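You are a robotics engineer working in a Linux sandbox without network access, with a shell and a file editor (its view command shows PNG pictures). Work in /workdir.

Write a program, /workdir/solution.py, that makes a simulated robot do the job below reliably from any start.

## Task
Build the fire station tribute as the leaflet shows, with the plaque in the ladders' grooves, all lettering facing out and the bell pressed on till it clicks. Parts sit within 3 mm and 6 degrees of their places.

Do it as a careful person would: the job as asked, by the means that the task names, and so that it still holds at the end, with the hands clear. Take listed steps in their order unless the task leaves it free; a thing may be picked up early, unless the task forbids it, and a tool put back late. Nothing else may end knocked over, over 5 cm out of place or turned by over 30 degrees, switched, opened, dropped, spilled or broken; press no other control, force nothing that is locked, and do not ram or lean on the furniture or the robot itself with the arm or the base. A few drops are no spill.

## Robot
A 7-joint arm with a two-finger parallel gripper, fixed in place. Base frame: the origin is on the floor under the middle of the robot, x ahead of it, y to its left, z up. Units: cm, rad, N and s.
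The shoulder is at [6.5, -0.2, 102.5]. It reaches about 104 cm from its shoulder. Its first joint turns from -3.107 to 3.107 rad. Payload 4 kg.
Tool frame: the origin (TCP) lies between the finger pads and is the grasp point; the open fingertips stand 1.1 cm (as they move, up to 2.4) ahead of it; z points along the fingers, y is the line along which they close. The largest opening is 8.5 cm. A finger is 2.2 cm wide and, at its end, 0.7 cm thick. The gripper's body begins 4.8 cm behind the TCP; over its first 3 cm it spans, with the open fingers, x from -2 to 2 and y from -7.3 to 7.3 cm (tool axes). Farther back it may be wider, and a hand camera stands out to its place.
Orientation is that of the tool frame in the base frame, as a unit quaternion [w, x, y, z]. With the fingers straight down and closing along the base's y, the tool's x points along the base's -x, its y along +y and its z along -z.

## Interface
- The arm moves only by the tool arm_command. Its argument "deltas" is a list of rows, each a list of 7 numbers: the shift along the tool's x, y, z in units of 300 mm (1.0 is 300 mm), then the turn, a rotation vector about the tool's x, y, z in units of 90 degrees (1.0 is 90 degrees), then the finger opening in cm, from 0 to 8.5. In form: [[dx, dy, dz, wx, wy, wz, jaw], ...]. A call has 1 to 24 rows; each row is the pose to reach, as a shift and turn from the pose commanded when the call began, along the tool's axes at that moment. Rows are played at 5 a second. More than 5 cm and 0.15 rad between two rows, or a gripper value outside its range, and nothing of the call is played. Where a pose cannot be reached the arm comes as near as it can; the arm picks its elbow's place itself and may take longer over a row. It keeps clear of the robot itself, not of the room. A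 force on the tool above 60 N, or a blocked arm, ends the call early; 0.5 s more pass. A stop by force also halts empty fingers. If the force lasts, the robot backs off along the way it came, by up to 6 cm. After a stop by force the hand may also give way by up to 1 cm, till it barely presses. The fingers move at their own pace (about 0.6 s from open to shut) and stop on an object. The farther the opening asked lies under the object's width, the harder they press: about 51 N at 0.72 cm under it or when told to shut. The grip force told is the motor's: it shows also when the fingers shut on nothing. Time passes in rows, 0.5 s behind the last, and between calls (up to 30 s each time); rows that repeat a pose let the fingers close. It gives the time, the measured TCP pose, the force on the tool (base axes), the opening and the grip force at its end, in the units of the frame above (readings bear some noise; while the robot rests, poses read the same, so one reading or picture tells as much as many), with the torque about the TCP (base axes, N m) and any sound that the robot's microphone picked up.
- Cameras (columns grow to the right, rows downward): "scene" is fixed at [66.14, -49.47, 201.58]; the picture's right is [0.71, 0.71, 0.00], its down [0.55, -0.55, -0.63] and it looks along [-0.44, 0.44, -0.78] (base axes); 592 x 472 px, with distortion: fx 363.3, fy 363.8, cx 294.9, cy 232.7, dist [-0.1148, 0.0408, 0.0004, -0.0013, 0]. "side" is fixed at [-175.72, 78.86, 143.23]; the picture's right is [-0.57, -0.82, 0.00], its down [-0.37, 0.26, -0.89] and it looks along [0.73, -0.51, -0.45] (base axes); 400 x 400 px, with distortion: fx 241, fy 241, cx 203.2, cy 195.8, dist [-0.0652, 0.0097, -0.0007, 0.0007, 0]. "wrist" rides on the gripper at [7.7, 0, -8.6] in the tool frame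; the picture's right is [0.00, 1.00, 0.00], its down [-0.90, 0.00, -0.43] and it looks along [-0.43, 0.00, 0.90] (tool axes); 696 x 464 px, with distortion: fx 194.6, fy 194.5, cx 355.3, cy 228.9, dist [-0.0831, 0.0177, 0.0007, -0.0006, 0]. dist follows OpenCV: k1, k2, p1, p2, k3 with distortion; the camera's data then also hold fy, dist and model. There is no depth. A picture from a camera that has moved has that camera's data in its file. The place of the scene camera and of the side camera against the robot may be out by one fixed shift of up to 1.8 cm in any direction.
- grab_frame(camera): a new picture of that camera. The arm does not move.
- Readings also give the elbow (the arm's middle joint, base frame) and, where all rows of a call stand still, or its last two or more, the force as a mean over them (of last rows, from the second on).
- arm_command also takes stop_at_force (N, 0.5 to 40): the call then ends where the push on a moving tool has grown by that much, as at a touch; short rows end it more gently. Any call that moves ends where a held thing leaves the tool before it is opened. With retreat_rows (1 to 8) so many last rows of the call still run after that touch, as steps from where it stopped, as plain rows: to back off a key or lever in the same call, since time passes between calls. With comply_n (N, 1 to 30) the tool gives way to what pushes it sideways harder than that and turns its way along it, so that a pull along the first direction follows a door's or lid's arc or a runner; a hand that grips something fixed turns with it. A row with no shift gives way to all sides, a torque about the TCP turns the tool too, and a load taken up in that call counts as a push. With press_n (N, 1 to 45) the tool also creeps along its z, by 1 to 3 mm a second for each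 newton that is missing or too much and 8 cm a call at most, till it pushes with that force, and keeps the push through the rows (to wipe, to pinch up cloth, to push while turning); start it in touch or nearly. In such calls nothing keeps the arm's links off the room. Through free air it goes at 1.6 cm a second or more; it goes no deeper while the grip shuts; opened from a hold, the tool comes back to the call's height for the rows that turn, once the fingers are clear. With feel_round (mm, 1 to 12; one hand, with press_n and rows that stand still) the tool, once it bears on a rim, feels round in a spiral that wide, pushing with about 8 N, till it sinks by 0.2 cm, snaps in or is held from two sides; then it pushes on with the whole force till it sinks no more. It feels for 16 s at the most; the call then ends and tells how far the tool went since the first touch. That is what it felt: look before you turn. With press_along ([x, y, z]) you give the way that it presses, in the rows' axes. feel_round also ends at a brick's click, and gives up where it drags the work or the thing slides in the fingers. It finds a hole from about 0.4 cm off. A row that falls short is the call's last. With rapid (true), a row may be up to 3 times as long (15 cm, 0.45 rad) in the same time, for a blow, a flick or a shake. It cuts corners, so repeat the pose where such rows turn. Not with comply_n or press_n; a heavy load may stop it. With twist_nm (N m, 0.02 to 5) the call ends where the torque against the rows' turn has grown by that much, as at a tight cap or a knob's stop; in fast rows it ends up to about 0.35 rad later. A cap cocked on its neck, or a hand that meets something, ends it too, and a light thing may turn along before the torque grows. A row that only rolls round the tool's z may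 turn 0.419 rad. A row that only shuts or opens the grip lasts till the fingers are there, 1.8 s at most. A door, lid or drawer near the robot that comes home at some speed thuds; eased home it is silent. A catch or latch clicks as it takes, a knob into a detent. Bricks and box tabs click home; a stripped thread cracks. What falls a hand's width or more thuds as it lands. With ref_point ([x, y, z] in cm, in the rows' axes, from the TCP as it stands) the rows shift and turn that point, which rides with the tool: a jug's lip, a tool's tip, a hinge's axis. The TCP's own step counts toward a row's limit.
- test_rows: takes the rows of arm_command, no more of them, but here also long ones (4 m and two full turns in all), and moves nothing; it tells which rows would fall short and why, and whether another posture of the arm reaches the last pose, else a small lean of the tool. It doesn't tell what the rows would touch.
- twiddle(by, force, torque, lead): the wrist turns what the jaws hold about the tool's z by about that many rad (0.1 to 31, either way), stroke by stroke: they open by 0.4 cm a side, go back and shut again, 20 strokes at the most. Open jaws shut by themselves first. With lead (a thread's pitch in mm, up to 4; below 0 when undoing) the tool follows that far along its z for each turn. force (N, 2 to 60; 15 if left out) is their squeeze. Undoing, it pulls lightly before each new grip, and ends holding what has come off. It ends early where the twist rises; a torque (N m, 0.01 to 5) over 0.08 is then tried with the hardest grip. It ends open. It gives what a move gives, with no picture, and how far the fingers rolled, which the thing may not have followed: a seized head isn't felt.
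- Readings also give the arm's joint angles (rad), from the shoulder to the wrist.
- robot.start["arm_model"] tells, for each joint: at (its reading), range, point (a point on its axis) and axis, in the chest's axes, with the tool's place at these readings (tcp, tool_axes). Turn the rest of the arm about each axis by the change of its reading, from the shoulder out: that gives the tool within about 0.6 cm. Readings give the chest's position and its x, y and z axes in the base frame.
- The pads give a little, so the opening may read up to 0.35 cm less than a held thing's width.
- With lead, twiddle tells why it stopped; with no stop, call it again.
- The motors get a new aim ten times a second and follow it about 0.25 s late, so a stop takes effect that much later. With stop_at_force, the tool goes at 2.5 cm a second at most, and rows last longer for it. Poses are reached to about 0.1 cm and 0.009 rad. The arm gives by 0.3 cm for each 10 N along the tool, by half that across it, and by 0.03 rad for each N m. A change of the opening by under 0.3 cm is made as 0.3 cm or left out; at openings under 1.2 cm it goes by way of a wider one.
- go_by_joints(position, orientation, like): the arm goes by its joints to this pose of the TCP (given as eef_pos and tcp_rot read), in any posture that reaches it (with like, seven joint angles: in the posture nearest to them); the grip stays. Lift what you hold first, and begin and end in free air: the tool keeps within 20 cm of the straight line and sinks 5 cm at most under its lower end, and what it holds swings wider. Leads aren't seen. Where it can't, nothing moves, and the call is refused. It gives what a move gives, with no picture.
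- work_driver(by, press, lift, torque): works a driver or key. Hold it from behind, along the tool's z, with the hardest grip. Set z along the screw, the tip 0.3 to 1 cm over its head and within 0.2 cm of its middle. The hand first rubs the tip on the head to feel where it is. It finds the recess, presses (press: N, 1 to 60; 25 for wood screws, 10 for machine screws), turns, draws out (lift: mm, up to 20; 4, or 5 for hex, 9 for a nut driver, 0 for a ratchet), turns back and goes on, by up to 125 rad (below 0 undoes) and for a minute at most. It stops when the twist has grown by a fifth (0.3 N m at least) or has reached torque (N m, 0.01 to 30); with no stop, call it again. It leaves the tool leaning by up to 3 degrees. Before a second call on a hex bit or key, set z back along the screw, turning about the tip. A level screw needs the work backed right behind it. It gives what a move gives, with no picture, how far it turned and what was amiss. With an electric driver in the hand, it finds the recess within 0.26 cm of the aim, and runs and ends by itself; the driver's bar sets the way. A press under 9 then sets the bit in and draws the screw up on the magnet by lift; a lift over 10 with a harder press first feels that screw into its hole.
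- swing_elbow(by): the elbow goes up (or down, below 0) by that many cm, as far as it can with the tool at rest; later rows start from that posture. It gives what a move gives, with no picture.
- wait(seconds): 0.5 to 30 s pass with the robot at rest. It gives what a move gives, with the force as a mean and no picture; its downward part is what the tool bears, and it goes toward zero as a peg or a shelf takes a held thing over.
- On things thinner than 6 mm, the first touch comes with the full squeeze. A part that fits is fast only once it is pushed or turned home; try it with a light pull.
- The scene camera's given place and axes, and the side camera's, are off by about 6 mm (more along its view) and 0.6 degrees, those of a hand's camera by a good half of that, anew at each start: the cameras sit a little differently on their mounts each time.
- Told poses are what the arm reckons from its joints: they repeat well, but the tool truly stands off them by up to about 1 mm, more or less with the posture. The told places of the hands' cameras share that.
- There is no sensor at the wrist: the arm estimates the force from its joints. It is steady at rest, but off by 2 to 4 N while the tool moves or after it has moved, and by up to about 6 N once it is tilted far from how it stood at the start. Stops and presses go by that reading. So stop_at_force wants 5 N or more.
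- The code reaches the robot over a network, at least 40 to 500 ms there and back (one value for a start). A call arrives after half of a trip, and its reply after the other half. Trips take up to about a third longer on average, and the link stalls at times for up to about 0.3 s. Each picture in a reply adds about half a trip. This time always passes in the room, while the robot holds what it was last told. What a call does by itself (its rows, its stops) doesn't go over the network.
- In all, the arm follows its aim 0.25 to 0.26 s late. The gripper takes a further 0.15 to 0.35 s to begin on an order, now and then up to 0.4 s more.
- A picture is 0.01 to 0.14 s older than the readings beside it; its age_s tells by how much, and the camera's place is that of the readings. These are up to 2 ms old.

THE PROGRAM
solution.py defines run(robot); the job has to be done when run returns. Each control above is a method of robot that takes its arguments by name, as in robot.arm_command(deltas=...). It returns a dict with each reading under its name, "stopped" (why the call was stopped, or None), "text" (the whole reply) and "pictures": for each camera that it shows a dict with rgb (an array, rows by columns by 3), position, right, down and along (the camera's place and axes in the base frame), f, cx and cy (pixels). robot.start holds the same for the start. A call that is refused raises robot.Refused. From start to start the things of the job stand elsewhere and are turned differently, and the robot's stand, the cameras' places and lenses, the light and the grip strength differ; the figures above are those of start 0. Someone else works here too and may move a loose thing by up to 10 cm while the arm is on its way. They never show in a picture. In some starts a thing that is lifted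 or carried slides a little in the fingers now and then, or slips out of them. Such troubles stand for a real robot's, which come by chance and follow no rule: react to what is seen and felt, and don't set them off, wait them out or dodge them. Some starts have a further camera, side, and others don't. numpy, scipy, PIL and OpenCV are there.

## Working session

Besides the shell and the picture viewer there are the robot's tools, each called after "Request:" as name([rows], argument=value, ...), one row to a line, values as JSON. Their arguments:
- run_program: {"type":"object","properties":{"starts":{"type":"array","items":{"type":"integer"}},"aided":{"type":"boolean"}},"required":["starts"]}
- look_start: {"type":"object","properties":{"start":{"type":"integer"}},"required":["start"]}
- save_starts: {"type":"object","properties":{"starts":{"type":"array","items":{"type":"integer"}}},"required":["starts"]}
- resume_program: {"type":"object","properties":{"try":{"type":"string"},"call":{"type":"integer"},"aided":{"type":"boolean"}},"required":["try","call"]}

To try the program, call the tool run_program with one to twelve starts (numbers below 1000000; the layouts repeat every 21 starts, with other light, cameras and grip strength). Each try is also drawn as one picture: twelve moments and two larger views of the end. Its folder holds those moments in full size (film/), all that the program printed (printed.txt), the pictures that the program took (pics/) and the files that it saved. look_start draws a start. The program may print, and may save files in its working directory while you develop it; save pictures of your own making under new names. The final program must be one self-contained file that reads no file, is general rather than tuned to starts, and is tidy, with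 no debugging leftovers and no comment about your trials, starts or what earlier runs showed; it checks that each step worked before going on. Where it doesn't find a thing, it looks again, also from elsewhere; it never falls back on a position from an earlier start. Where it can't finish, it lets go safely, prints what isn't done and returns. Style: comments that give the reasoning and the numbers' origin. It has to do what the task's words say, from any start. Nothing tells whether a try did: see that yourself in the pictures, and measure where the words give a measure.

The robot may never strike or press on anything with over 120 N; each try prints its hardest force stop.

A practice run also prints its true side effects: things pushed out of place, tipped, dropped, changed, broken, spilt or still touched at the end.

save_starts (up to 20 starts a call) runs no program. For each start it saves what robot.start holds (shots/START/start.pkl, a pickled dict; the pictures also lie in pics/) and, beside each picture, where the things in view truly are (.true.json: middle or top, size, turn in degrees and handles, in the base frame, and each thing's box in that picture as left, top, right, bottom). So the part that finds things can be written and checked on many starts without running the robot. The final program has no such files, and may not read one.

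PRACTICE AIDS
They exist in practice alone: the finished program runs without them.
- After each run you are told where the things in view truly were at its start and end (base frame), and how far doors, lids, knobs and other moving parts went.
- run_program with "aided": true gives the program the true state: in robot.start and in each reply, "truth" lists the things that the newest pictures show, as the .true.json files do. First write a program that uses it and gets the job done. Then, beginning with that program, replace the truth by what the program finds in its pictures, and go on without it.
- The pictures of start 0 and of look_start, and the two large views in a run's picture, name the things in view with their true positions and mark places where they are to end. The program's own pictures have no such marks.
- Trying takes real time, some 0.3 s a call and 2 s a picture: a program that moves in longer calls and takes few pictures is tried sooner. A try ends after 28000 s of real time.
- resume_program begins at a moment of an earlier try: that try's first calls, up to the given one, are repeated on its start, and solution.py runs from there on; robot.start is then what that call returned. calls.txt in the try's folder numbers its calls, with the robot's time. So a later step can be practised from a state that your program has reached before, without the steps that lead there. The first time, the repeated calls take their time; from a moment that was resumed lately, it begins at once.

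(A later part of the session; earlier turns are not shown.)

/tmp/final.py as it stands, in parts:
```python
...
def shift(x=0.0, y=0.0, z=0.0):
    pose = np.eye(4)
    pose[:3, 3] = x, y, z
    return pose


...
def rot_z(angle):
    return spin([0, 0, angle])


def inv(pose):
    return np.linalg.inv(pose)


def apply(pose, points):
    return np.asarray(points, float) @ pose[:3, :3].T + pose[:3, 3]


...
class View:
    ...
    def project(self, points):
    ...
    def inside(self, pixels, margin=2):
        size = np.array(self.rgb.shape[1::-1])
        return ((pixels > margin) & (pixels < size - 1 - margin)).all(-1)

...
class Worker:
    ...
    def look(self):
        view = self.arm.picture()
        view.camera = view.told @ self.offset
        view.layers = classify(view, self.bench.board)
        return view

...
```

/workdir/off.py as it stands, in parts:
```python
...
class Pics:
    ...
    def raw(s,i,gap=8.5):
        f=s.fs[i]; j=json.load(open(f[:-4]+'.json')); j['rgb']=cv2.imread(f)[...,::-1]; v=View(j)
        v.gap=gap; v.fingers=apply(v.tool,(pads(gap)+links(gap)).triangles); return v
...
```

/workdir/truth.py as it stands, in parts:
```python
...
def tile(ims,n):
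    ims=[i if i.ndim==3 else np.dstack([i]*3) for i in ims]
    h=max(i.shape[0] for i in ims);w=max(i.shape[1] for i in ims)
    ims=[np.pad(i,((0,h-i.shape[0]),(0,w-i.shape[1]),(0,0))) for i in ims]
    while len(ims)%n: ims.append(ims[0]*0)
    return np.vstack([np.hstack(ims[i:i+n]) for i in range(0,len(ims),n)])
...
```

View /workdir/pics/tmp.png

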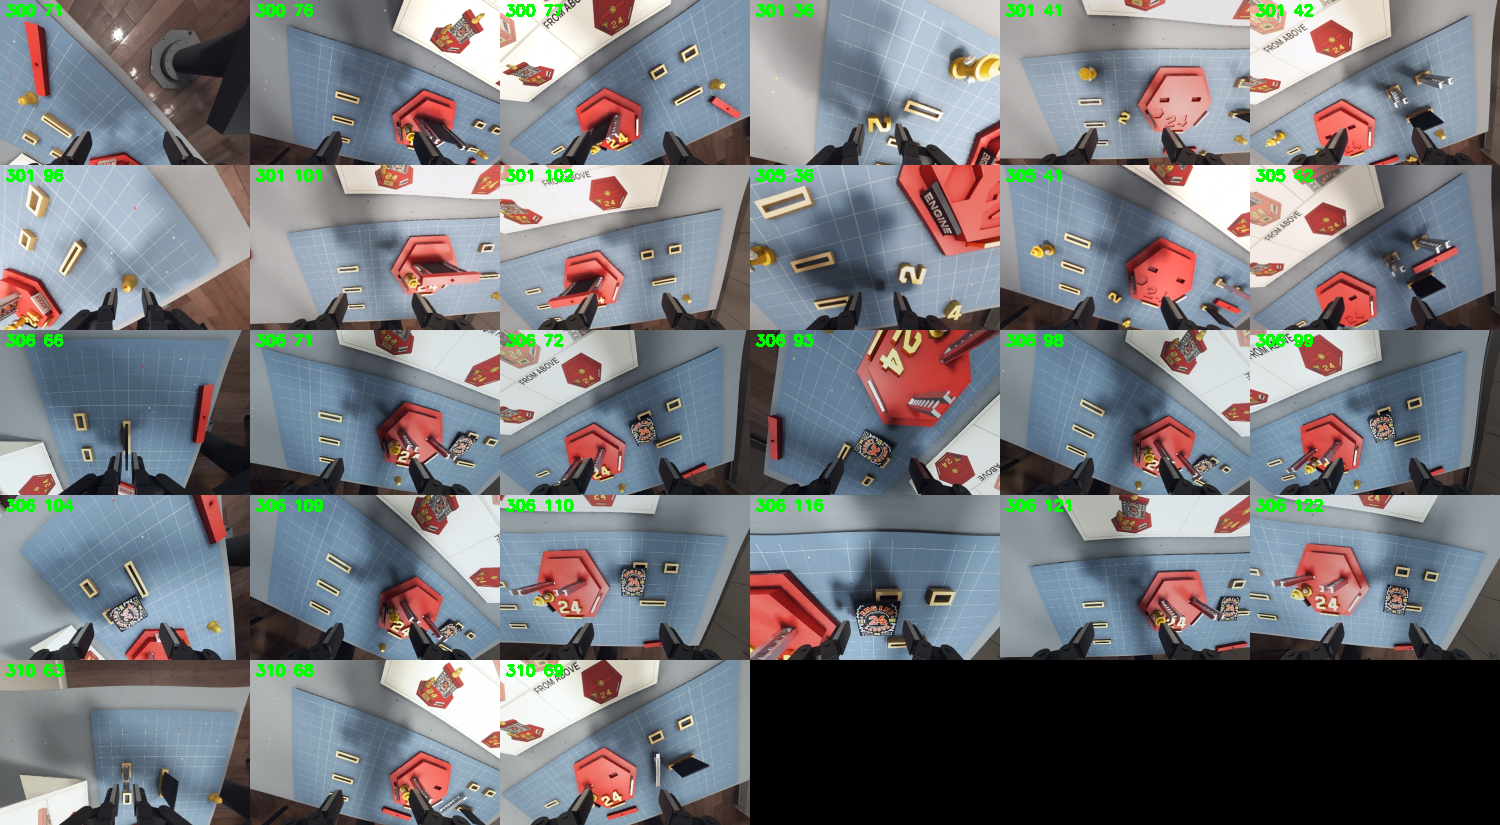

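View /workdir/runs/033_start308/film.png

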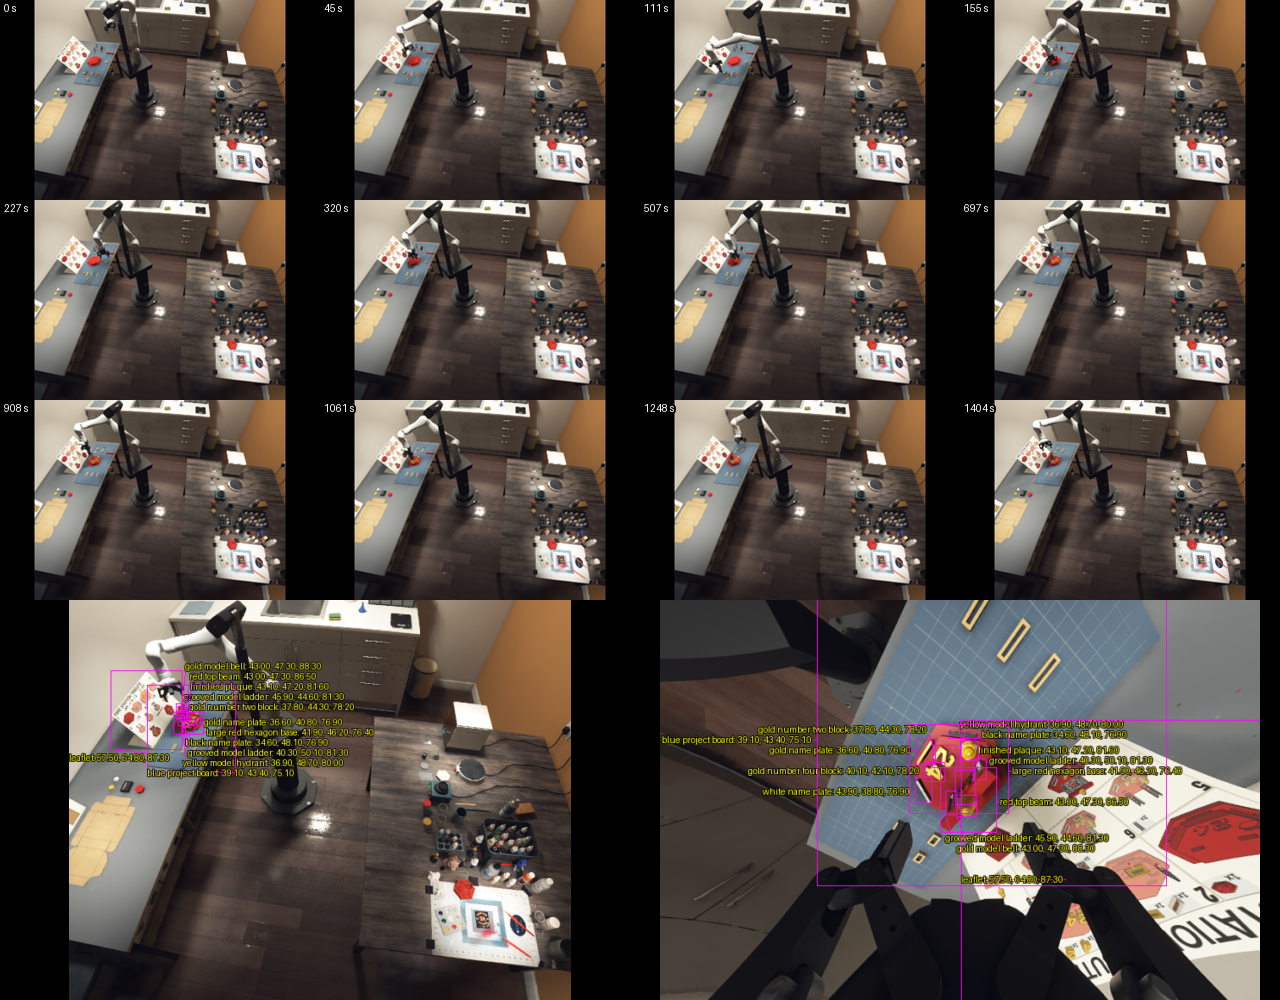

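```bash
cd /workdir && cat > t29.py <<'E'
from off import *
B={300:(45.5,35.6),301:(45.5,35.6),302:(59.6,42.7),303:(41.9,46.2),304:(49,46.2),305:(45.5,42.6),306:(49,46.2),307:(45.5,35.6),308:(41.9,46.2),310:(49,46.2),311:(41.9,46.2)}
ims=[]
for s,xy in B.items():
    p=Pics(f'033_start{s}'); base=shift(*xy,74.9)@rot_z(-45); c=apply(base,[0,-1,5.5])
    vs=[p.raw(i) for i in range(len(p.fs)-14,len(p.fs))]
    P=apply(base,[[0,1.6,14],[0,-9,1],[-8,-4,2],[8,-4,2]])
    def worth(v):
        px=v.project(P); e=apply(inv(base),v.eye)
        return -e[1]-.5*abs(e[0])+8*(v.inside(px)&(px[:,1]<330)).sum()
    v=max(vs,key=worth); im=look(v,c,10,375,1); cv2.putText(im,str(s),(5,20),0,.7,(0,255,0),2); ims.append(im)
cv2.imwrite('pics/tmp.png',tile(ims,4))
E
python t29.py
```

```text
(no output)
```

View /workdir/pics/tmp.png

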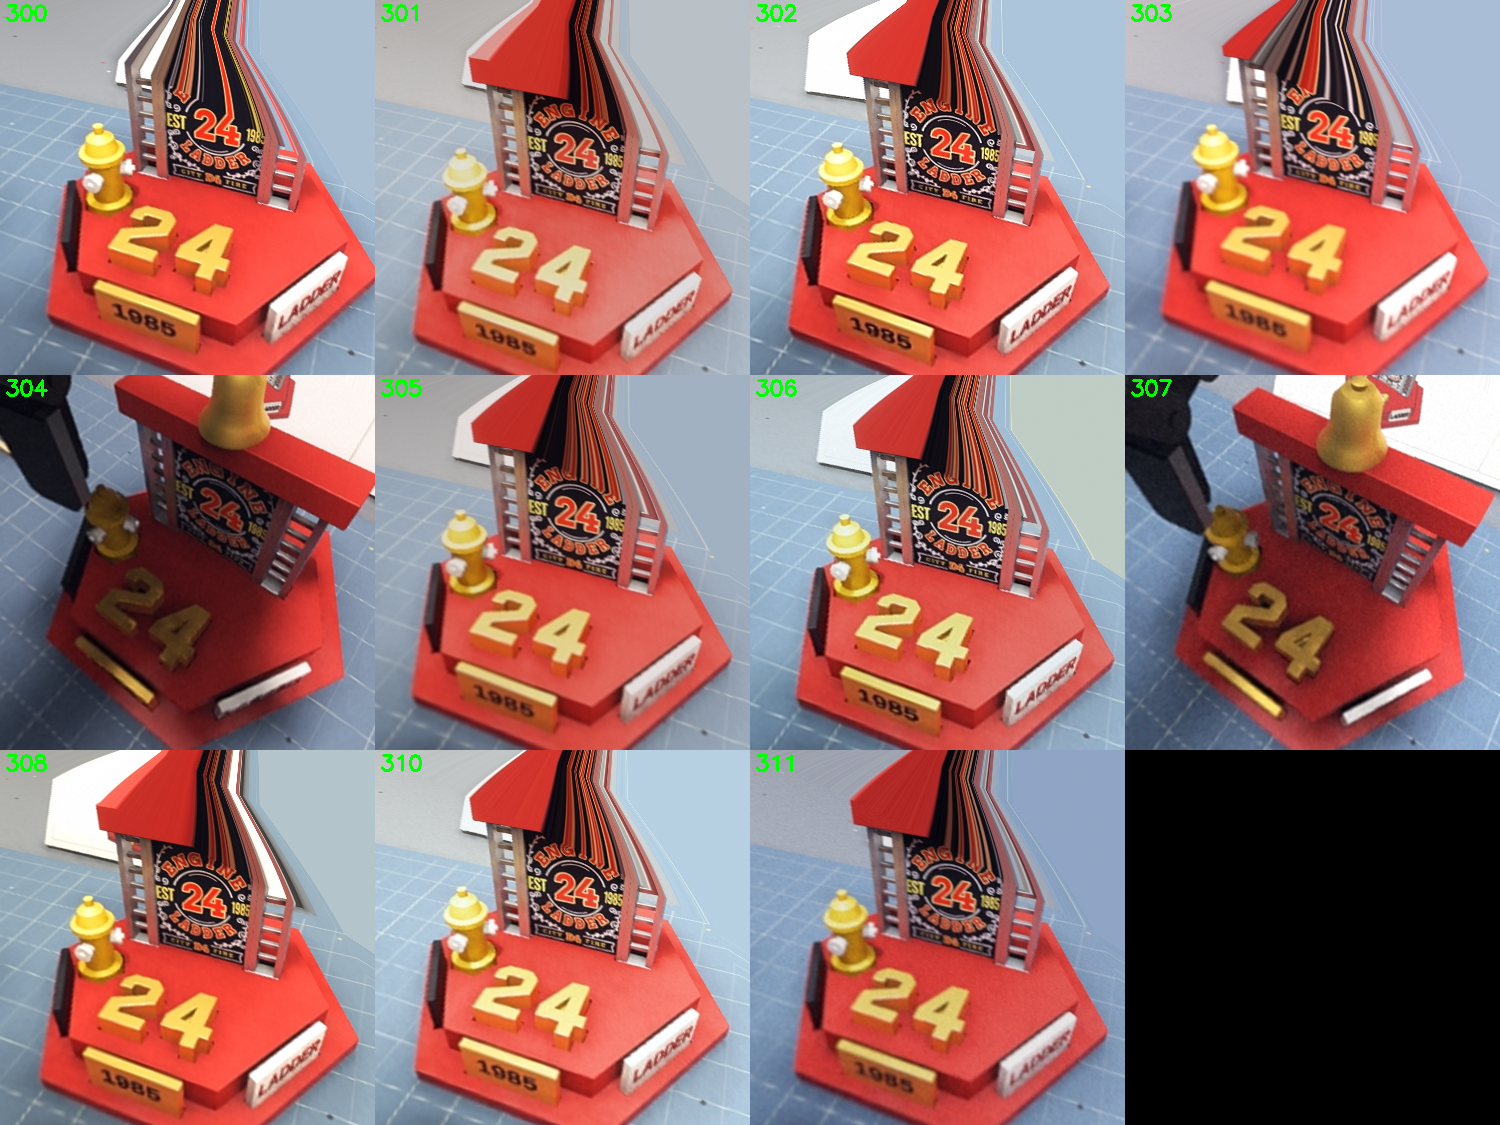

